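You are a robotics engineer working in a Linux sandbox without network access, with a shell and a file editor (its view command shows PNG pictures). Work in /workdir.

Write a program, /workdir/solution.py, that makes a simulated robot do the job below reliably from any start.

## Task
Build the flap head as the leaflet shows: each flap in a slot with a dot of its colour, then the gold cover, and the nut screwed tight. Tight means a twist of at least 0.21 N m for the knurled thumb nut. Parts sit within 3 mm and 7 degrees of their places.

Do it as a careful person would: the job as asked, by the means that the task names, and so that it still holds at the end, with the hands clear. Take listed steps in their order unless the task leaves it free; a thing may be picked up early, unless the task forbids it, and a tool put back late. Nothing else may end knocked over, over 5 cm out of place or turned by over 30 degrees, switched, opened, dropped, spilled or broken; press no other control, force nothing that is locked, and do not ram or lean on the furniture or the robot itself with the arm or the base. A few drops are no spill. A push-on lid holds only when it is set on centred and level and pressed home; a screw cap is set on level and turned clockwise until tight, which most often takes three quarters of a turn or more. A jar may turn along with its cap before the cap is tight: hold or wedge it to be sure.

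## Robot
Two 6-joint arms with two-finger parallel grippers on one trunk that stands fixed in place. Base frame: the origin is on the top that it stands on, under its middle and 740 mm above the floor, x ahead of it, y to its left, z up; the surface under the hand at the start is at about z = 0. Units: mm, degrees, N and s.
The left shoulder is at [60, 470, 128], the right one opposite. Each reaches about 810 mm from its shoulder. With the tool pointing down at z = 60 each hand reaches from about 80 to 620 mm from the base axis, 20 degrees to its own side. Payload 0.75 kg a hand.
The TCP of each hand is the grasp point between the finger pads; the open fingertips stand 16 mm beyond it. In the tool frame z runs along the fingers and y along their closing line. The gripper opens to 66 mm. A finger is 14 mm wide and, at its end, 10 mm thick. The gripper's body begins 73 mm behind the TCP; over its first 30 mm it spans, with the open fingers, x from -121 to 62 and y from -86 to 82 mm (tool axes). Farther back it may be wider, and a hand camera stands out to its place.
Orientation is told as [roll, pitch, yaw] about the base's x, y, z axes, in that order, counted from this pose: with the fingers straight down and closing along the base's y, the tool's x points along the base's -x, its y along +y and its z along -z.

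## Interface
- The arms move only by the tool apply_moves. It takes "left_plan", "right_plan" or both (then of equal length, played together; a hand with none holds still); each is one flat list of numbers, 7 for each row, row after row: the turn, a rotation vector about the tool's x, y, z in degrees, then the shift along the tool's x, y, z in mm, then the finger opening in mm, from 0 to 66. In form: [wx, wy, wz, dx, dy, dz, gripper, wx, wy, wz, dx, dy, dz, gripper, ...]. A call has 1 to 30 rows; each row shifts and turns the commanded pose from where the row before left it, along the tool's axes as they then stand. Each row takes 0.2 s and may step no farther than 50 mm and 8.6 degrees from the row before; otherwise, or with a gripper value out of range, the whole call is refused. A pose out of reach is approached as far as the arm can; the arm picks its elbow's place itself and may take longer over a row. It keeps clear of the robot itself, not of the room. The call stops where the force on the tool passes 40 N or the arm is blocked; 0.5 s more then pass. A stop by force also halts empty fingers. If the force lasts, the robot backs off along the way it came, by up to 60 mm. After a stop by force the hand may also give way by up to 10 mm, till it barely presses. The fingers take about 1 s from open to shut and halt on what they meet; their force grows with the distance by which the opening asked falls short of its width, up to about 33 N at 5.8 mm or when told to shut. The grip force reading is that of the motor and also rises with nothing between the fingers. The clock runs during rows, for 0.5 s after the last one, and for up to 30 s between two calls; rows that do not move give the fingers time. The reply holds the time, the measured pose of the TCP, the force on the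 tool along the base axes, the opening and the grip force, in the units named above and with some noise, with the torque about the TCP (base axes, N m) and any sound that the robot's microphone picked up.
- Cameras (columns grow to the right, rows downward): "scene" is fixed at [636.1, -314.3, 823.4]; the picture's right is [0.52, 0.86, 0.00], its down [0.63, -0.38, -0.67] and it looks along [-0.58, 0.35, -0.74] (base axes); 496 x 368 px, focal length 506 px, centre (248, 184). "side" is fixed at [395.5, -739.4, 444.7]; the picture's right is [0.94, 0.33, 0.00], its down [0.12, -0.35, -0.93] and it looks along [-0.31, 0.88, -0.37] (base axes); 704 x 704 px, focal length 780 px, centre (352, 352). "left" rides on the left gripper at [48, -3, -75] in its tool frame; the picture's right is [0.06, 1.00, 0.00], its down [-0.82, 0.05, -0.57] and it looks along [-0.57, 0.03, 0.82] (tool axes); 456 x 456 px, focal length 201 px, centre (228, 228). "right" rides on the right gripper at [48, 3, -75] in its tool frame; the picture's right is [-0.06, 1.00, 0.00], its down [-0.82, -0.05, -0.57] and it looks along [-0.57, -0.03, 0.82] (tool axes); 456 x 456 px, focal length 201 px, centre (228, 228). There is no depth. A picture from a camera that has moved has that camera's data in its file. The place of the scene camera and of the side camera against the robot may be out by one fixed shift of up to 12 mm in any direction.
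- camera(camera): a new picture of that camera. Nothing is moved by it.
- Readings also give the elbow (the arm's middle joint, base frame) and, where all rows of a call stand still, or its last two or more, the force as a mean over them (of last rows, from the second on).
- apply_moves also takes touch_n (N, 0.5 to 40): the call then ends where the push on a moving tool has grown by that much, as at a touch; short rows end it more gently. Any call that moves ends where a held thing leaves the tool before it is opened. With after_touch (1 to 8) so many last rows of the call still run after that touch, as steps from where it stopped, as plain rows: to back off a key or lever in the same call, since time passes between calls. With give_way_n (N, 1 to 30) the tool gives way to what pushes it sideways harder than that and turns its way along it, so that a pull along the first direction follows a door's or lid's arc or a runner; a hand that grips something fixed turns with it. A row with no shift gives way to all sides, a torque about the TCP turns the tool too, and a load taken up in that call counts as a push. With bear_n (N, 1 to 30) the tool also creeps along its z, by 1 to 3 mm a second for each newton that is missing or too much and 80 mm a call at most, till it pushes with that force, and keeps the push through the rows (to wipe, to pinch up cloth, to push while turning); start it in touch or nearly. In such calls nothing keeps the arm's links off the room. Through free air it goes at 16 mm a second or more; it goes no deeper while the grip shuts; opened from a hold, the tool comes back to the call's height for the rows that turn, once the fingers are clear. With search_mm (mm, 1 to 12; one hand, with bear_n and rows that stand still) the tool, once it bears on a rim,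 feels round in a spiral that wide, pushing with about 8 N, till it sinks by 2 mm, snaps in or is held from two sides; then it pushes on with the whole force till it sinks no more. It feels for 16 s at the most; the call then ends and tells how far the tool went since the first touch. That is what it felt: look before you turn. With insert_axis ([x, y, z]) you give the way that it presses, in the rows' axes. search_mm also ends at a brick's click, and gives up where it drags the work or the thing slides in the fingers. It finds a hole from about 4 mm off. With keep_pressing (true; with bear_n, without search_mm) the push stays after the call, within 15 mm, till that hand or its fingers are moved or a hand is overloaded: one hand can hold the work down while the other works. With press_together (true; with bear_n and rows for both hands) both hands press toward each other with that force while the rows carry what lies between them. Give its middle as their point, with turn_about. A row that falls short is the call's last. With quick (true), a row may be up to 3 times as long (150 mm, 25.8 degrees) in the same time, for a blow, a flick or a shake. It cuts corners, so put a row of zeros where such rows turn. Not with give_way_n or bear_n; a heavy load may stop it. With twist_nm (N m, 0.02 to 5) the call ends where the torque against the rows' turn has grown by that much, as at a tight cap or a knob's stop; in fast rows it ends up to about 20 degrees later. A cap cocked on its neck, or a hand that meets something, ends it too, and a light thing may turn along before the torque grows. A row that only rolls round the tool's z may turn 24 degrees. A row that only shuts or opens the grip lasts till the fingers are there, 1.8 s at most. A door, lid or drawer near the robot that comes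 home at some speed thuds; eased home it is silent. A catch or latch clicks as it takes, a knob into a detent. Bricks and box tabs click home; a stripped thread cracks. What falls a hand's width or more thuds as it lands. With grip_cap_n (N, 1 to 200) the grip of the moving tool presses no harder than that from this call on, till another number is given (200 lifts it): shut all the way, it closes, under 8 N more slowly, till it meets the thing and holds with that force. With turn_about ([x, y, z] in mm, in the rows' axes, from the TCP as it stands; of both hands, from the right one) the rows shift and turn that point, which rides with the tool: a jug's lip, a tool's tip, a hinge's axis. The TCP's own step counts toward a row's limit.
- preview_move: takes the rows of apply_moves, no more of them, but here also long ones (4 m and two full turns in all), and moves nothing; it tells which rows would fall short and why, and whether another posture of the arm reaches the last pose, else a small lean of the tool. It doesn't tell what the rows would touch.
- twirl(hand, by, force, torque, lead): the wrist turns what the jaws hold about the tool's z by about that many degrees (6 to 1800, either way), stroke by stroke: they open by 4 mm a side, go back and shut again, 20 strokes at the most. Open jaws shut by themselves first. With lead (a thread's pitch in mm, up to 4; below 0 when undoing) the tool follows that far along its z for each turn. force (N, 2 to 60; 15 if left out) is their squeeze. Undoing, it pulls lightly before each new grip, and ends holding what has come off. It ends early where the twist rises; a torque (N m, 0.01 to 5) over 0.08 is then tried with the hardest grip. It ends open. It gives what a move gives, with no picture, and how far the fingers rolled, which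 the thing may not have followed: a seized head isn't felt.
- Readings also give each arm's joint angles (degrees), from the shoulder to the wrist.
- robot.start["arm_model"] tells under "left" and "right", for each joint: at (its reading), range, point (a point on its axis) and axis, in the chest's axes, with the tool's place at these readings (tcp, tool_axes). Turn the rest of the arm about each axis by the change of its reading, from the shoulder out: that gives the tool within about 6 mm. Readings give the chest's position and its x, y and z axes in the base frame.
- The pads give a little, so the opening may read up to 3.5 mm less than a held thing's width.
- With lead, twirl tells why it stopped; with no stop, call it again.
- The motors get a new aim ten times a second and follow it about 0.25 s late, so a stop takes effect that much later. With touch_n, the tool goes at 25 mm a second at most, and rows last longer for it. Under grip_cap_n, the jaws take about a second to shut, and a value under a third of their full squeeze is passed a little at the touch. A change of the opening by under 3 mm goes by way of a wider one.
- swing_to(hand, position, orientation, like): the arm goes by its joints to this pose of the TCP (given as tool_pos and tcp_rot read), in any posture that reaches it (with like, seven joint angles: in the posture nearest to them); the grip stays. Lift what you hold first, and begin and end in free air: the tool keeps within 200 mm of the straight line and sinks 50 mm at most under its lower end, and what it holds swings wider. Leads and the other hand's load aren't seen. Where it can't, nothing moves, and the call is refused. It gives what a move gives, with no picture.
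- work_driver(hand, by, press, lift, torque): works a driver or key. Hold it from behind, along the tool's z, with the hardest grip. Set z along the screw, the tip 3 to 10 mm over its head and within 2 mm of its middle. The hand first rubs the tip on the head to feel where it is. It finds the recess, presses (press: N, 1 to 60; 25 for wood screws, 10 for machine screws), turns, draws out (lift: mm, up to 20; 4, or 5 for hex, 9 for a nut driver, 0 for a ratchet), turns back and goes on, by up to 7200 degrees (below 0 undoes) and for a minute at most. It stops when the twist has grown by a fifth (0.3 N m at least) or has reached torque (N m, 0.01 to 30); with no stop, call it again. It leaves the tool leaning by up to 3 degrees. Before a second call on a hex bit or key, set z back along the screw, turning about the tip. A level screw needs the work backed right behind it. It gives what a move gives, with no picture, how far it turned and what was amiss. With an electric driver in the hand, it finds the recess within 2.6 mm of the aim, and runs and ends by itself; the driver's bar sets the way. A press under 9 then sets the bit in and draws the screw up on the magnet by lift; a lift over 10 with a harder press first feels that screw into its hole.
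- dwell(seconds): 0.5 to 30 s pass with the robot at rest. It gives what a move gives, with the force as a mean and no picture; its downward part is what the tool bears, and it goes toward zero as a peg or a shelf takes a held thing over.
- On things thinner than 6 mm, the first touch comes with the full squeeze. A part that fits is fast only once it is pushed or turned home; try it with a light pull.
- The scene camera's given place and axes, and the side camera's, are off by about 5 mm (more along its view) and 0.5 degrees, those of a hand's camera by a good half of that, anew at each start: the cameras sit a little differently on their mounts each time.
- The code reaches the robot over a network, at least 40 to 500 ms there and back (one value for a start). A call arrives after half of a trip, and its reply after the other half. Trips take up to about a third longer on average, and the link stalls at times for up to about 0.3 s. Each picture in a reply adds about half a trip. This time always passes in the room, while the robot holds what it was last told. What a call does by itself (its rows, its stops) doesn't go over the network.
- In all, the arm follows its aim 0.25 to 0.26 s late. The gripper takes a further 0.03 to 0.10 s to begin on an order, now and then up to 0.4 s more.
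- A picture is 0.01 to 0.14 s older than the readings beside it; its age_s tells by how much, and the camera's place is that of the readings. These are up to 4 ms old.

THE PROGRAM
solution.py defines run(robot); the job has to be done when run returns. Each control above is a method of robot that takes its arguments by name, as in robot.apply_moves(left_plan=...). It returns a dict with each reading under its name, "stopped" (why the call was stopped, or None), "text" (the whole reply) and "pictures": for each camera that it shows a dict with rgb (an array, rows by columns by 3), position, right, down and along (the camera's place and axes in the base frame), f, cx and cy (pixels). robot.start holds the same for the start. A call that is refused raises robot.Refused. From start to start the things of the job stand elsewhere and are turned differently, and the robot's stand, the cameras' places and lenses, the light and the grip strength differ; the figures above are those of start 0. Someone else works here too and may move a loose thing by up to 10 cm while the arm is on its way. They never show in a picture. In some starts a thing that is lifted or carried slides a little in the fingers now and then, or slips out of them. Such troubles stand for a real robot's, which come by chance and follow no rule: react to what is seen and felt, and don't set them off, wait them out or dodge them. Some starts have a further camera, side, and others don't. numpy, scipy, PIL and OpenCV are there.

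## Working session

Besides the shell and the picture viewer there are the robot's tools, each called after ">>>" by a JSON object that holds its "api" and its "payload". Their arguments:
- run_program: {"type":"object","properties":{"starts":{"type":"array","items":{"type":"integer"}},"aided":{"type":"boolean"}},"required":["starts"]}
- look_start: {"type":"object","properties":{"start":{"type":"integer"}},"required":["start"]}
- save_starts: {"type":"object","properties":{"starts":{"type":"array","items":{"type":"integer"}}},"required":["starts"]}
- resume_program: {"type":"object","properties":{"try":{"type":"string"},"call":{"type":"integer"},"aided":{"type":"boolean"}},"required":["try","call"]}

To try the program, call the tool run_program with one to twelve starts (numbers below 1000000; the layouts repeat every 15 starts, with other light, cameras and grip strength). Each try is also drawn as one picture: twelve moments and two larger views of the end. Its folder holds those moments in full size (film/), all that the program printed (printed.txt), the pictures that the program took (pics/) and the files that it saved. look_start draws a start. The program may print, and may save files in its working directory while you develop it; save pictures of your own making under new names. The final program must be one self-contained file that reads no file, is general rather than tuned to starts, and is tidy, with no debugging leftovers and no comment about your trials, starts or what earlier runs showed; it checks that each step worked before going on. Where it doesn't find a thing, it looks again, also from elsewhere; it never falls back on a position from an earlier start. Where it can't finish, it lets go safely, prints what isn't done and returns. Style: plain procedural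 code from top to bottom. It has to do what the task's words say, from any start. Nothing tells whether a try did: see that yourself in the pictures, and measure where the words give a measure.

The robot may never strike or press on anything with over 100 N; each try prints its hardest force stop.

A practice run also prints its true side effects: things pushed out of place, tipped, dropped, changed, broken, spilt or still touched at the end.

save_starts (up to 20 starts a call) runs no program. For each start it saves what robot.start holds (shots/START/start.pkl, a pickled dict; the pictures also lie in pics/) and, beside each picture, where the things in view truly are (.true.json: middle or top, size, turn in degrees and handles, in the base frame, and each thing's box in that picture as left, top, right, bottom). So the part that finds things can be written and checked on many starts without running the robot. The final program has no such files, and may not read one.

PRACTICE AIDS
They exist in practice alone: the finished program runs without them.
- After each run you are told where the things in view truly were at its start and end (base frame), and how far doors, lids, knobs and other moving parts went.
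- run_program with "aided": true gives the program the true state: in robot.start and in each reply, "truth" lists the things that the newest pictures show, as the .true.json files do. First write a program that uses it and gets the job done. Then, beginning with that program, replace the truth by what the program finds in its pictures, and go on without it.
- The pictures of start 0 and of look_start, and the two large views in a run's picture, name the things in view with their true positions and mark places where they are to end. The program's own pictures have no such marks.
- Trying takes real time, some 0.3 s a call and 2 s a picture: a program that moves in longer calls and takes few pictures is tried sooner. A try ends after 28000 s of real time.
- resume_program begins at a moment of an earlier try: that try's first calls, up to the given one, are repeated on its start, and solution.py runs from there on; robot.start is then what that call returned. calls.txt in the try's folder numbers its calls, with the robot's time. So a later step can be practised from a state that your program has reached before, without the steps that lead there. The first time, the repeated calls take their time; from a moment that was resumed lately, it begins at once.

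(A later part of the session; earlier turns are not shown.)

```bash
cd /workdir; cat tmp/build.sh; cat tmp/dev.py; cat tmp/x9.py; wc -l src/*; ls runs/031_start4; cat runs/031_start4/log.txt | cut -c1-220 | head -120
```

```text
#!/bin/bash
# usage: build.sh [extra files...]
cd /workdir && cat src/[0-9]*.py "$@" > solution.py && python -c "import ast;ast.parse(open('solution.py').read())" && wc -l solution.py


import pickle
np.set_printoptions(precision=2,suppress=True,linewidth=170)
VIEWS=[]
LOG=open('log.txt','w')
def log(*a,**k): print(*a,file=LOG,flush=True,**k)
_look=look
def look(arm):
    v=_look(arm)
    VIEWS.append({'rgb':v['rgb'].clip(0,255).astype(np.uint8),**{k:v[k] for k in ('camera','f','centre','fingers','hidden_by')},'tool':arm['pose'],'hub':arm['hub'],'gap':arm['gap'],'name':arm['name'],'joints':arm['joints'],'fits':[],'clock':arm['reply']['clock']})
    v['n']=len(VIEWS)-1
    log('      [view %d t=%.0f]'%(v['n'],arm['reply']['clock']),end='')
    return v
_see_held=see_held
def see_held(arm,view,part,held):
    r=_see_held(arm,view,part,held)
    VIEWS[view['n']]['fits'].append(('held',None if r is None else arm['pose']@r,part['outline'],part['solids']))
    return r
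_fit_hub=fit_hub
def fit_hub(job,view,guess,*a):
    r=_fit_hub(job,view,guess,*a)
    VIEWS[view['n']]['fits'].append(('hub',r[0],list(job['filled']),job['covered']))
    return r
_see_again=see_again
def see_again(view,thing):
    r=_see_again(view,thing)
    VIEWS[view['n']]['fits'].append(('again',thing['pose'],thing['part']['outline'],thing['part']['solids']))
    return r
def dump(): pickle.dump(VIEWS,open('views.pkl','wb'))
_run=run
def run(robot):
    try: _run(robot)
    finally: dump()

# forced jams and presses, for practice only
N={'home':0,'seat':0}
_push_home=push_home
def push_home(arm,held,home):
    r=_push_home(arm,held,home);N['home']+=1
    return 10 if N['home'] in (2,6,10) else r
_check_seat=check_seat
def check_seat(job,arm,part,home):
    r=_check_seat(job,arm,part,home);N['seat']+=1
    return (r[0],False) if N['seat'] in (1,4,8,13,14) and part is not NUT else r
   82 src/10_geometry.py
  152 src/20_models.py
  162 src/30_vision.py
  305 src/40_finding.py
  103 src/50_arms.py
  243 src/60_motion.py
   93 src/70_survey.py
  379 src/75_handling.py
   97 src/80_flaps.py
  176 src/85_cover_nut.py
   33 src/90_run.py
 1825 total
calls.txt
film
film.png
log.txt
pics
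printed.txt
solution.py
views.pkl
   fix aim after: None
      [view 0 t=6]      [view 1 t=11]      [view 2 t=17]      [view 3 t=23]bearings left [ 0.   -0.07 -0.03  0.08  0.57 -0.1 ] [  0.46 102.93  67.95] [0, 1, 2, 0, 1, 2, 0, 1, 2]
   fix aim after: None
      [view 4 t=34]      [view 5 t=40]      [view 6 t=45]      [view 7 t=51]bearings right [ 0.   -0.32 -0.06  2.49  1.26  0.02] [-0.07 92.6  73.82] [0, 1, 2, 0, 1, 2, 0, 1, 2]
      [view 8 t=57]seek red flap right [('upright', 0.7, array([  22.84, -192.72,   25.97])), ('upright', 0.66, array([  84.25, -142.89,   27.18])), ('upright', 0.63, array([145.24, -92.26,  24.82]))]
SLOT 0 red flap [  22.84 -192.72   25.97] cost 0.06 [  0. -15.   0.]
      [view 9 t=65]   pick 0.96 [ 0.63  0.08 -0.33 -1.73  4.06  0.37]
      [view 10 t=68]   pick 0.91 [ 0.17  0.09 -0.1  -0.15  0.06 -0.59]
      [view 11 t=72]   pick 0.93 [-0.24 -0.02  0.22 -0.01 -0.14 -0.29]
   gap 10.9 33.1 [0.4  0.08 0.34 0.16 0.89 1.01] 36.78888646117338
      [view 12 t=78]   held [-0.17  0.12 -0.39 -0.7   0.19  0.34] 10.9
      [view 13 t=86]   hub 0.99 [ 0.34 -0.08  0.12 -0.07 -0.04 -1.02] [ 0.25 -0.29  0.18 -0.04  0.02 -0.33]
      [view 14 t=90]   hub 0.94 [ 0.18  0.11 -0.07  0.42 -0.14  0.39] [-0.04  0.12  0.07 -0.42  0.01  0.35]
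   hover [-1.57 -1.05 -0.26]
   hover [ 0.54  0.53 11.23]
   hover [ 0.98  0.63 10.3 ]
   hover [ 1.31 -0.29  7.69]
   hover [ 0.14  0.35 10.08]
      lower 2.6 [-0.09  0.21 -1.91] 3.6
      lower 5.2 [-0.09 -0.15 -5.7 ] 2.0
      lower 7.7 [-0.63 -0.81 -9.28] 1.9
      lower 10.3 [-0.52 -0.19 -9.41] 3.0
      lower 12.9 [ -0.8  -0.5 -13.5] 3.5
      lower 15.5 [ -0.9   -0.63 -16.38] 2.3
      lower 18.1 [ -0.62  -0.33 -17.67] 2.2
   land [-0.5   0.14 -7.57] [0.0, -1.3, 2.2] None
   home [-0.69  0.3   0.41] [-0.4, 8.4, 9.8] None
      [view 15 t=121]   sits 0.97 [ 0.21 -0.04 -0.62] False
PRESS left -0.0
      [view 16 t=144]   sits 0.75 [ 0.12 -0.22 -0.43] True
      [view 17 t=151]seek red flap left []
      [view 18 t=156]seek red flap left []
      [view 19 t=164]seek red flap right [('upright', 0.68, array([  84.6 , -143.13,   26.85])), ('upright', 0.57, array([145.72, -93.72,  27.28]))]
SLOT 3 red flap [  84.6  -143.13   26.85] cost 0.06 [  0. -15.   0.]
      [view 20 t=172]   pick 0.93 [ 0.54  0.01  0.27 -0.45  2.23 -0.54]
      [view 21 t=175]   pick 0.91 [ 0.52 -0.27  0.41 -0.05  0.39 -0.54]
      [view 22 t=179]   pick 0.96 [-0.54  0.05  0.   -0.35 -0.29  0.26]
   gap 11.0 32.8 [ 0.32  0.23 -0.1  -0.59  0.72  0.85] 36.648941714747565
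      [view 23 t=185]   held [-0.14  0.11 -0.19 -0.25  0.12  0.9 ] 11.0
      [view 24 t=190]   hub 0.97 [-0.62  0.24 -0.02 -1.42 -0.84 -0.29] [-0.22  0.43 -0.05 -0.53 -0.06  0.43]
      [view 25 t=195]   hub 0.96 [-0.05  0.   -0.03  0.35  0.    0.43] [ 0.23 -0.2   0.18  0.02  0.01 -0.04]
   hover [0.11 0.27 5.  ]
      lower 2.2 [-0.18 -0.   -2.2 ] 2.8
      lower 4.3 [-0.34 -0.83 -6.29] 3.5
      lower 6.5 [-0.23 -0.56 -7.6 ] 3.7
      lower 8.7 [  0.08  -0.88 -10.8 ] 2.1
      lower 10.8 [ -0.01  -0.68 -11.  ] 2.4
      lower 13.0 [ -0.19  -0.74 -13.9 ] 3.3
   land [-0.06 -0.49 -8.87] [0.8, 2.6, 3.3] None
   home [ 0.25 -0.17  0.61] [-0.2, 1.4, 3.8] None
   free 11 0.11285781917442657
PUT DOWN [166.2    2.93  28.06]
      lower 2.4 [-0.07 -0.16 -2.43] 3.1
      lower 4.8 [-0.34 -0.3  -4.8 ] 2.4
      lower 7.2 [-0.05  0.65 -7.1 ] 3.1
      lower 9.6 [-0.49  1.05 -8.61] 5.1
      lower 12.0 [-0.6   1.16 -8.59] 7.3
      [view 26 t=235]seek red flap right [('upright', 0.54, array([146.95, -89.73,  23.94])), ('upright', 0.53, array([177.18,   8.31,  20.82]))]
SLOT 3 red flap [146.95 -89.73  23.94] cost 0.06 [  0. -15.   0.]
      [view 27 t=244]   pick 0.95 [ 0.55  0.12 -1.4   1.73  5.53  2.83]
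      [view 28 t=247]   pick 0.91 [-0.18  0.18  0.13 -0.18  0.06 -0.35]
      [view 29 t=251]   pick 0.96 [ 0.09  0.06 -0.05 -0.36 -0.02 -0.11]
   gap 10.9 33.4 [ 0.14  0.3  -0.09 -0.36 -0.24  1.01] 37.113230309609634
      [view 30 t=257]   held [-0.13 -0.1   0.15 -0.28 -0.1   0.44] 10.9
      [view 31 t=262]   hub 0.98 [ 0.03  0.04 -0.   -0.37 -0.01 -0.42] [ 0.18 -0.23  0.14 -0.17  0.06 -0.23]
      [view 32 t=267]   hub 0.94 [-0.04 -0.01 -0.05  0.5   0.06  0.3 ] [ 0.18 -0.1   0.09  0.01  0.08 -0.02]
   hover [ 0.5  -1.91  3.07]
   hover [ 0.37 -0.14  5.21]
      lower 2.2 [ 0.01 -0.37 -2.21] 2.8
      lower 4.4 [-0.17 -0.45 -4.  ] 3.0
      lower 6.6 [-0.16  0.06 -5.1 ] 2.7
      lower 8.8 [-0.54  0.07 -7.42] 3.1
      lower 11.0 [-0.83  0.41 -7.93] 2.5
      lower 13.2 [-0.82  0.41 -9.92] 3.0
   land [-0.47  0.37 -4.81] [0.8, 3.1, 3.0] None
   home [0.36 0.26 2.19] [0.4, -0.9, 6.1] None
   home [0.14 0.3  0.07] [1.1, 1.0, 9.2] None
      [view 33 t=290]   sits 0.86 [0.13 0.13 0.6 ] False
      [view 34 t=297]seek red flap right [('upright', 0.62, array([174.95,   2.5 ,  23.7 ]))]
SLOT 6 red flap [174.95   2.5   23.7 ] cost 0.35 [  0. -10.   0.]
      [view 35 t=306]   pick 0.58 [-2.47  8.05  7.71  4.71 -5.61 11.15]
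      [view 36 t=313]   pick 0.5 [-0.  0. -0.  0.  0.  0.]
      [view 37 t=326]seek red flap right [('upright', 0.55, array([176.88,   6.47,  20.34]))]
SLOT 6 red flap [176.88   6.47  20.34] cost 0.65 [  0. -10.   0.]
      [view 38 t=335]   pick 0.38 [0. 0. 0. 0. 0. 0.]
      [view 39 t=349]seek red flap right [('upright', 0.45, array([173.26,   4.42,  21.38]))]
SLOT 6 red flap [173.26   4.42  21.38] cost 0.65 [  0. -10.   0.]
      [view 40 t=358]   pick 0.55 [-1.64  8.66  1.76  1.44 -4.26  4.89]
      [view 41 t=364]   pick 0.54 [ 0.  0. -0.  0.  0.  0.]
      [view 42 t=377]seek red flap right [('lying', 0.47, array([182.57,  12.27,  11.79]))]
   low grasp [  0.35   0.01 180.   -15.  ]
STAND UP [182.57  12.27  11.79] 0.008861354296871947 True
      [view 43 t=385]   pick 0.32 [-0.  0.  0.  0. -0.  0.]
      [view 44 t=399]seek red flap right [('upright', 0.52, array([175.17,   8.37,  21.02]))]
SLOT 6 red flap [175.17   8.37  21.02] cost 0.95 [  0. -10.   0.]
      [view 45 t=409]   pick 0.36 [ 0.  0.  0. -0.  0.  0.]
      [view 46 t=422]seek red flap right [('upright', 0.5, array([175.5 ,   2.61,  21.8 ]))]
SLOT 6 red flap [175.5    2.61  21.8 ] cost 0.95 [  0. -10.   0.]
      [view 47 t=430]   pick 0.48 [ 0. -0. -0.  0.  0.  0.]
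      [view 48 t=444]seek red flap right [('lying', 0.56, array([176.71,  17.85,  11.32]))]
   low grasp [  0.32   0.02 180.    15.  ]
STAND UP [176.71  17.85  11.32] 0.01565416543699741 True
      [view 49 t=451]   pick 0.26 [ 0.  0. -0.  0.  0.  0.]
      [view 50 t=463]seek red flap right [('upright', 0.47, array([172.92,   4.26,  21.24]))]
SLOT 6 red flap [172.92   4.26  21.24] cost 0.95 [  0. -10.   0.]
      [view 51 t=472]   pick 0.46 [ 0.  0. -0.  0. -0.  0.]
      [view 52 t=486]seek red flap right [('lying', 0.47, array([183.92,  13.85,  10.31]))]
   low grasp [ 0.29  0.    0.   15.  ]
STAND UP [183.92  13.85  10.31] 0.0035035382824768436 True
      [view 53 t=493]   pick 0.29 [-0. -0.  0. -0.  0.  0.]
      [view 54 t=506]seek red flap right [('upright', 0.48, array([175.03,   9.1 ,  20.79]))]
SLOT 6 red flap [175.03   9.1   20.79] cost 0.95 [  0. -10.   0.]
      [view 55 t=515]   pick 0.51 [-0. -0.  0.  0.  0.  0.]
```

```bash
cd /workdir; cat src/10_geometry.py src/20_models.py src/30_vision.py
```

```text
import cv2
import numpy as np
from scipy.optimize import least_squares, linear_sum_assignment
from scipy.signal import fftconvolve
from scipy.spatial import ConvexHull
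from scipy.spatial.transform import Rotation


# ---------------------------------------------------------------- geometry (mm, degrees)

def turn(vector):
    """The 4 x 4 pose of a turn by a rotation vector."""
    pose = np.eye(4)
    pose[:3, :3] = cv2.Rodrigues(np.radians(np.asarray(vector, float)))[0]
    return pose


def rx(angle):
    return turn([angle, 0, 0])


def ry(angle):
    return turn([0, angle, 0])


def rz(angle):
    return turn([0, 0, angle])


def shift(x, y, z):
    pose = np.eye(4)
    pose[:3, 3] = x, y, z
    return pose


def inv(pose):
    return np.linalg.inv(pose)


def carry(pose, points):
    return np.asarray(points, float) @ pose[:3, :3].T + pose[:3, 3]


def turn_of(pose):
    return Rotation.from_matrix(pose[:3, :3]).as_rotvec(degrees=True)


def as_step(pose):
    """A pose as six numbers: rotation vector, then shift."""
    return np.r_[turn_of(pose), pose[:3, 3]]


def from_step(step):
    return shift(*step[3:]) @ turn(step[:3])


def placed(pose, position):
    """The same orientation at another position."""
    moved = pose.copy()
    moved[:3, 3] = position
    return moved


def heading(vector):
    return float(np.degrees(np.arctan2(vector[1], vector[0])))


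def wrap(angle):
    return (angle + 180) % 360 - 180


def norm(vector):
    return float(np.linalg.norm(vector))


def ring(radius, count, z=0.0, first=0.0, last=360.0):
    angles = np.radians(first + (np.arange(count) + 0.5) * (last - first) / count)
    return np.stack([radius * np.cos(angles), radius * np.sin(angles), np.full(count, z)], 1)


DOWN = ry(180)


# ---------------------------------------------------------------- shapes of the parts
# An outline is an array of edge points: place (3), direction (3), a place just inside the
# surface (3), the kind of that surface and a weight. A solid is the planes of a convex body.

RED, GREEN, BLUE, GOLD, DARK, BRIGHT, VIVID, ANY = range(8)
NAMES = {RED: "red", GREEN: "green", BLUE: "blue"}

HUB_TOP, HUB_RADIUS, STUD_TOP, STUD_RADIUS = 74.6, 30.3, 99.8, 5.0
DOT_RING, DOT_RADIUS, PLATE_HALF, PLATE_TOP = 15.37, 4.0, 65.2, 8.0
SLOT_FLOOR, SLOT_BACK, SLOT_WIDE, SLOT_NECK = 40.0, 21.1, 5.77, 2.94
ROOT_RADIUS = 21.95
FLAP_LENGTH, FLAP_HEIGHT, PAD_HALF, PAD_START = 42.3, 34.9, 5.9, 13.5
ROOT_WIDE, ROOT_NECK, NECK_START, COLLAR_START, COLLAR_END, COLLAR_HALF = 4.64, 2.04, 9.1, 11.2, 16.0, 3.9


def line_edge(start, end, inside, kind, count, weight=1.0, margin=0.15):
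    start, end = np.array(start, float), np.array(end, float)
    points = start + np.linspace(margin, 1 - margin, count)[:, None] * (end - start)
    along = np.tile((end - start) / norm(end - start), (count, 1))
    return np.c_[points, along, points + inside, np.full(count, kind), np.full(count, weight)]


def round_edge(centre, radius, kind, count, weight=1.0, first=0.0, last=360.0, side=1.0):
    out = ring(1.0, count, 0.0, first, last)
    points = centre + radius * out
    return np.c_[points, np.cross([0, 0, 1], out), points - side * out,
                 np.full(count, kind), np.full(count, weight)]


def moved_outline(pose, outline):
    return np.c_[carry(pose, outline[:, :3]), outline[:, 3:6] @ pose[:3, :3].T,
                 carry(pose, outline[:, 6:9]), outline[:, 9:]]


def prism(corners, low, high):
    return np.array([[x, y, z] for x, y, *_ in corners for z in (low, high)], float)


def block(x0, x1, half, low, high):
    return prism([(x0, -half), (x0, half), (x1, half), (x1, -half)], low, high)


def solid(corners):
    return np.unique(ConvexHull(corners).equations.round(6), axis=0)


def moved_solids(pose, solids):
    return [planes @ inv(pose) for planes in solids]


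# A flap's frame: origin under the middle of the root's back, x towards the pad, z up.
ROOT_BODY = prism([(0, -ROOT_WIDE), (0, ROOT_WIDE), (NECK_START, ROOT_NECK), (NECK_START, -ROOT_NECK)],
                  0, FLAP_HEIGHT)
COLLAR_BODY = block(COLLAR_START, COLLAR_END, COLLAR_HALF, 0, FLAP_HEIGHT)
PAD_BODY = block(PAD_START, FLAP_LENGTH - 0.3, PAD_HALF - 0.3, 0.6, FLAP_HEIGHT - 0.6)
FLAP_SOLIDS = [solid(body) for body in (
    ROOT_BODY, block(NECK_START - 1, COLLAR_START + 1, ROOT_NECK, 0, FLAP_HEIGHT), COLLAR_BODY, PAD_BODY)]
PAD_MIDDLE = PAD_BODY.mean(0)


def flap_outline(colour):
    top, pad, end = FLAP_HEIGHT, PAD_HALF - 0.3, FLAP_LENGTH - 0.3
    edges = []
    for z, pad_z, down in ((top, top - 0.6, -1), (0, 0.6, 1)):
        edges += [line_edge((0, -ROOT_WIDE, z), (0, ROOT_WIDE, z), (1, 0, down), DARK, 7, margin=0.2),
                  line_edge((COLLAR_END, -COLLAR_HALF, z), (COLLAR_END, COLLAR_HALF, z), (1, 0, 0), colour, 6,
                            margin=0.25),
                  line_edge((end, 2 - pad, pad_z), (end, pad - 2, pad_z), (-1, 0, down), colour, 6)]
        for s in (1, -1):
            edges += [line_edge((0, s * ROOT_WIDE, z), (NECK_START, s * ROOT_NECK, z), (0, -s, down), ANY, 5),
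                      line_edge((COLLAR_END + 2, s * pad, pad_z), (end - 2, s * pad, pad_z), (0, -s, down),
                                colour, 8, 0.5, 0.05)]
    for s in (1, -1):
        edges += [line_edge((0, s * ROOT_WIDE, 0), (0, s * ROOT_WIDE, top), (1, -s, 0), DARK, 10, margin=0.1),
                  line_edge((end, s * pad, 1), (end, s * pad, top - 1), (-1, -s, 0), colour, 6, 0.5)]
    return np.vstack(edges)


FLAPS = {colour: {"name": name + " flap", "kind": colour, "outline": flap_outline(colour), "solids": FLAP_SOLIDS,
                  "middle": PAD_MIDDLE, "centre": np.array([FLAP_LENGTH / 2, 0, FLAP_HEIGHT / 2]),
                  "width": 2 * PAD_HALF} for colour, name in NAMES.items()}


def round_part(name, kind, radius, height, hole, collar):
    """A disc with a hole, over a narrower collar. Its frame: origin under its middle, z up."""
    top = round_edge((0, 0, height), 0.983 * radius, kind, 48)
    low = round_edge((0, 0, collar), 0.983 * radius, kind, 48, 0.7)
    top[:, 8] -= 1
    low[:, 8] += 1
    outline = np.vstack([top, low, round_edge((0, 0, height), hole, BRIGHT, 20, 0.7, side=-1)])
    body = prism(ring(0.98 * radius, 24), collar, height)
    middle = np.array([0, 0, (collar + height) / 2])
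    return {"name": name, "kind": kind, "outline": outline, "solids": [solid(body)], "middle": middle,
            "centre": middle, "width": 2 * radius, "height": height, "hole": hole}


COVER = round_part("cover", GOLD, 28.0, 9.3, 6.0, 0.0)
NUT = round_part("nut", DARK, 16.0, 16.0, 5.35, 6.0)

# The hub's frame: origin on the bench under the stud, x through slot 0, z up.
DOT_PLACES = np.array([carry(rz(40 * slot), [DOT_RING, 0, HUB_TOP]) for slot in range(9)])
HUB_SOLIDS = [solid(prism(ring(HUB_RADIUS, 18), SLOT_FLOOR, HUB_TOP)),
              solid(prism(ring(35.0, 18), SLOT_FLOOR - 4, SLOT_FLOOR)),
              solid(prism(ring(STUD_RADIUS + 0.6, 12), HUB_TOP, STUD_TOP)),
              solid(block(-PLATE_HALF, PLATE_HALF, PLATE_HALF, 0, PLATE_TOP))]
COVER_SEAT = shift(0, 0, 76.0)
NUT_SEAT = COVER_SEAT @ shift(0, 0, COVER["height"])


def seat(slot):
    """The pose, in the hub's frame, of a flap that sits in this slot."""
    return rz(40 * slot) @ shift(ROOT_RADIUS, 0, HUB_TOP - FLAP_HEIGHT)


def dots_outline():
    return np.vstack([round_edge(place, DOT_RADIUS, VIVID, 14) for place in DOT_PLACES])


def teeth_outline(filled):
    edges = []
    for slot in range(9):
        part = [round_edge((0, 0, HUB_TOP), HUB_RADIUS, BRIGHT, 6, 0.6, 9, 31)]
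        if slot not in filled:
            part += [line_edge((SLOT_BACK, s * SLOT_WIDE, HUB_TOP), (HUB_RADIUS - 0.15, s * SLOT_NECK, HUB_TOP),
                               (0, s, 0), BRIGHT, 4, 0.4, 0.25) for s in (1, -1)]
        edges.append(moved_outline(rz(40 * slot), np.vstack(part)))
    return np.vstack(edges)


def plate_outline():
    side = np.vstack([line_edge((PLATE_HALF, -PLATE_HALF, z), (PLATE_HALF, PLATE_HALF, z), (-1, 0, up), DARK, 30,
                                0.6, 0.04) for z, up in ((0, 1), (PLATE_TOP, -1))])
    return np.vstack([moved_outline(rz(90 * k), side) for k in range(4)])


def finger_outline(gap):
    edges = []
    for s in (1, -1):
        y = gap / 2 + 0.52
        edges += [line_edge((6.84, s * y, 17.2), (-2.53, s * y, 17.2), (0, s, 0), DARK, 8, margin=0.25),
                  line_edge((-2.53, s * y, 17.2), (-15.49, s * (y + 2.97), -27.8), (0, s, 0), DARK, 20, margin=0.06),
                  line_edge((6.84, s * (y + 4.07), 17.2), (12.6, s * (y + 7.17), -2.8), (0, 0, -1), DARK, 16,
                            margin=0.1)]
    return np.vstack(edges)


def finger_bodies(gap):
    """The corners of a hull round each finger, in the tool's frame."""
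    levels = ((18.2, -3.3, 7.8, 0.0, 6.0), (-20, -14, 18.5, 2.0, 18.0), (-55, -25, 29, 4.0, 30.0))
    return [np.array([(x, s * (gap / 2 + y), z) for z, back, front, inner, outer in levels
                      for x in (back, front) for y in (inner, outer)]) for s in (1, -1)]

# ---------------------------------------------------------------- pictures

def make_view(picture, gap=None):
    """A picture with its camera's pose and, for each kind of surface, a map that is high on it."""
    camera = np.eye(4)
    camera[:3] = np.stack([picture[key] for key in ("right", "down", "along", "position")], 1)
    camera[:3, :3] = Rotation.from_matrix(camera[:3, :3]).as_matrix()
    rgb = np.asarray(picture["rgb"], np.float32)
    return {"rgb": rgb, "camera": camera, "f": picture["f"], "centre": np.array([picture["cx"], picture["cy"]]),
            "gap": gap, "hidden_by": []}


def project(view, points):
    """Pixels of points that are given in the camera's frame."""
    return points[..., :2] / np.maximum(points[..., 2:], 1.0) * view["f"] + view["centre"]


def pixels_of(view, points):
    return project(view, carry(inv(view["camera"]), points))


def sample(image, pixels, method=cv2.INTER_LINEAR):
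    grid = (pixels - 0.5).astype(np.float32).reshape(-1, pixels.shape[-2], 2)
    values = cv2.remap(image, grid[..., 0], grid[..., 1], method, borderMode=cv2.BORDER_REPLICATE)
    return values.reshape(pixels.shape[:-1] + image.shape[2:])


def blocked(points, eye, solids):
    """Which points have one of the solids between them and the eye."""
    hit = np.zeros(len(points), bool)
    for planes in solids:
        height = points @ planes[:, :3].T + planes[:, 3] + 0.05
        slope = (eye - points) @ planes[:, :3].T
        cut = -height / np.where(np.abs(slope) < 1e-9, 1e-9, slope)
        hit |= np.where(slope < 0, cut, 0).max(1).clip(0) < np.where(slope >= 0, cut, 1).min(1)
    return hit


def visible(view, pose, points, solids=()):
    """Which points of a thing at this pose lie in the picture with nothing in front of them."""
    local = inv(view["camera"]) @ pose
    pixels = project(view, carry(local, points))
    inside = (pixels > 3).all(1) & (pixels < np.array(view["rgb"].shape[1::-1]) - 3).all(1)
    inside &= carry(local, points)[:, 2] > 15
    screens = list(solids) + moved_solids(inv(pose), view["hidden_by"])
    inside[inside] = ~blocked(points[inside], inv(local)[:3, 3], screens)
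    return inside


def strengths(rgb):
    """For each kind of surface, a measure that is linear in the colour and high on it."""
    r, g, b = np.moveaxis(rgb, -1, 0)
    grey = (r + g + b) / 3
    return np.stack([r - g, g - 0.65 * (r + b), b - r, r - b, -grey, grey, rgb.max(-1) - rgb.min(-1), 0 * grey])


def find_edges(view, pixels, normals, kinds, reach):
    """Along each normal, the offset of the likeliest edge and how clear it is (0 to 1)."""
    steps = np.arange(-reach - 1, reach + 1.01, 0.25)
    line = pixels[:, None] + steps[:, None] * normals[:, None]
    across = (normals[:, ::-1] * [1, -1])[:, None]
    profile = sum(sample(view["rgb"], line + side * across, cv2.INTER_CUBIC) for side in (-0.9, 0, 0.9)) / 3
    each = np.arange(len(pixels))
    surface = strengths(profile)[kinds, each]
    change = np.linalg.norm(profile[:, 6:] - profile[:, :-6], axis=2)
    drop = np.where(kinds[:, None] == ANY, 0.5 * change, surface[:, :-6] - surface[:, 6:])
    steps = steps[3:-3]
    peak = (change[:, 1:-1] >= change[:, 2:]) & (change[:, 1:-1] >= change[:, :-2])
    score = np.sqrt(drop[:, 1:-1].clip(0)) * peak * np.exp(-(steps[1:-1] / reach) ** 2)
    best = score.argmax(1) + 1
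    before, top, after = (change[each, best + k] for k in (-1, 0, 1))
    offset = steps[best] + 0.125 * (before - after) / np.minimum(before - 2 * top + after, -1e-6)
    return offset, (score.max(1) > 0) * np.clip((drop[each, best] - 3) / 20, 0, 1)


def match_edges(view, pose, outline, solids, reach):
    """The visible points of an outline: their pixels, normals, offsets to an edge and how clear that is."""
    edge, local = outline[visible(view, pose, outline[:, :3], solids)], inv(view["camera"]) @ pose
    if len(edge) < 10:
        return None
    pixels, ahead, inner = (project(view, carry(local, points)) for points in (
        edge[:, :3], edge[:, :3] + 0.1 * edge[:, 3:6], edge[:, 6:9]))
    normals = (ahead - pixels)[:, ::-1] * [1, -1]
    normals /= np.linalg.norm(normals, axis=1, keepdims=True) + 1e-9
    normals *= np.where(((pixels - inner) * normals).sum(1) < 0, -1, 1)[:, None]
    crease = creases(edge, inv(local)[:3, 3], solids)
    offset, clear = find_edges(view, pixels, normals, np.where(crease, ANY, edge[:, 9]).astype(int), reach)
    return edge, crease, pixels, normals, offset, clear


def evidence(view, pose, outline, solids):
    """How much of a picture's edges an outline explains, less what it puts where there is none."""
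    matched = match_edges(view, pose, outline, solids, 2)
    if matched is None:
        return 0.0
    edge, crease, pixels, normals, offset, clear = matched
    alike = (np.linalg.norm(pixels[:, None] - pixels, axis=2) < 1.5) & (np.abs(normals @ normals.T) > 0.8)
    gain = np.where((clear > 0.1) & (np.abs(offset) < 0.8), 1.0, np.where(crease, -0.2, -0.5))
    return float((gain * edge[:, 10] / alike.sum(1).clip(1)).sum())


def fit_outline(view, pose, outline, solids, reaches, prior, spread, pivot=(0, 0, 0)):
    """Moves a thing till its outline lies on the picture's edges.

    The pose is also drawn to the prior, which is known to within spread (three turns and three
    shifts about the pivot, in the thing's axes). Dark things may look swollen by a part of a pixel.
    Returns the pose and the share of the visible outline that lies on an edge.
    """
    to_pivot = shift(*pivot)
    to_camera = inv(view["camera"])
    share = swell = 0.0
    for reach in reaches:
        matched = match_edges(view, pose, outline, solids, reach)
        if matched is None:
            return pose, 0.0
        edge, crease, pixels, normals, offset, clear = matched
        found = pixels + offset[:, None] * normals
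        weight = clear * edge[:, 10] * np.where(crease, 0.3, 1)
        arms, swells = edge[:, :3] - pivot, np.where(edge[:, 9] == BRIGHT, -1.0, 1.0) * ~crease
        for _ in range(4):
            local = to_camera @ pose
            points = carry(local, edge[:, :3])
            miss = ((project(view, points) - found) * normals).sum(1) + swell * swells
            pull = np.c_[normals, -(normals * points[:, :2]).sum(1) / points[:, 2]] * view["f"] / points[:, 2:]
            pull = pull @ local[:3, :3]
            slopes = np.c_[np.radians(np.cross(arms, pull)), pull, swells]
            trust = weight / (1 + (miss / (0.22 * reach)) ** 2) ** 2 / (0.3 + 0.1 * reach) ** 2
            hold = 1 / np.r_[spread, 0.2] ** 2
            drift = np.r_[as_step(inv(prior @ to_pivot) @ pose @ to_pivot), swell]
            step = np.linalg.solve(slopes.T @ (slopes * trust[:, None]) + np.diag(hold),
                                   -slopes.T @ (trust * miss) - hold * drift)
            pose, swell = pose @ to_pivot @ from_step(step[:6]) @ inv(to_pivot), swell + step[6]
        counted = edge[:, 10] * ~crease
        share = float((counted * (clear > 0.15) * (np.abs(miss) < 0.7)).sum() / max(counted.sum(), 8))
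    return pose, share


def fit_nearby(view, guess, outline, solids, spread, pivot, prior=None):
    """Fits an outline from a guess and, while much of it finds no edge, from places round that guess."""
    best = guess, 0.0
    for aside in np.vstack([np.zeros(3), ring(4, 6), ring(8, 8), ring(4, 4, 5), ring(4, 4, -5)]):
        fit = fit_outline(view, shift(*aside) @ guess, outline, solids, [7, 5, 4, 3, 2],
                          shift(*aside) @ (guess if prior is None else prior), spread, pivot)
        best = max(best, fit, key=lambda fit: fit[1])
        if best[1] > 0.76:
            break
    return best


def creases(edge, eye, solids):
    """Which edge points lie between two visible faces of one body."""
    inward = edge[:, 6:9] - edge[:, :3]
    bevelled = np.abs(inward).sum(1) > 1.9
    sight = eye - edge[:, :3]
    sight /= np.linalg.norm(sight, axis=1, keepdims=True)
    behind = edge[:, :3] - 0.6 * sight
    within = np.zeros(len(edge), bool)
    for planes in solids:
        within |= (behind @ planes[:, :3].T + planes[:, 3] < -0.03).all(1)
    return bevelled & within
```

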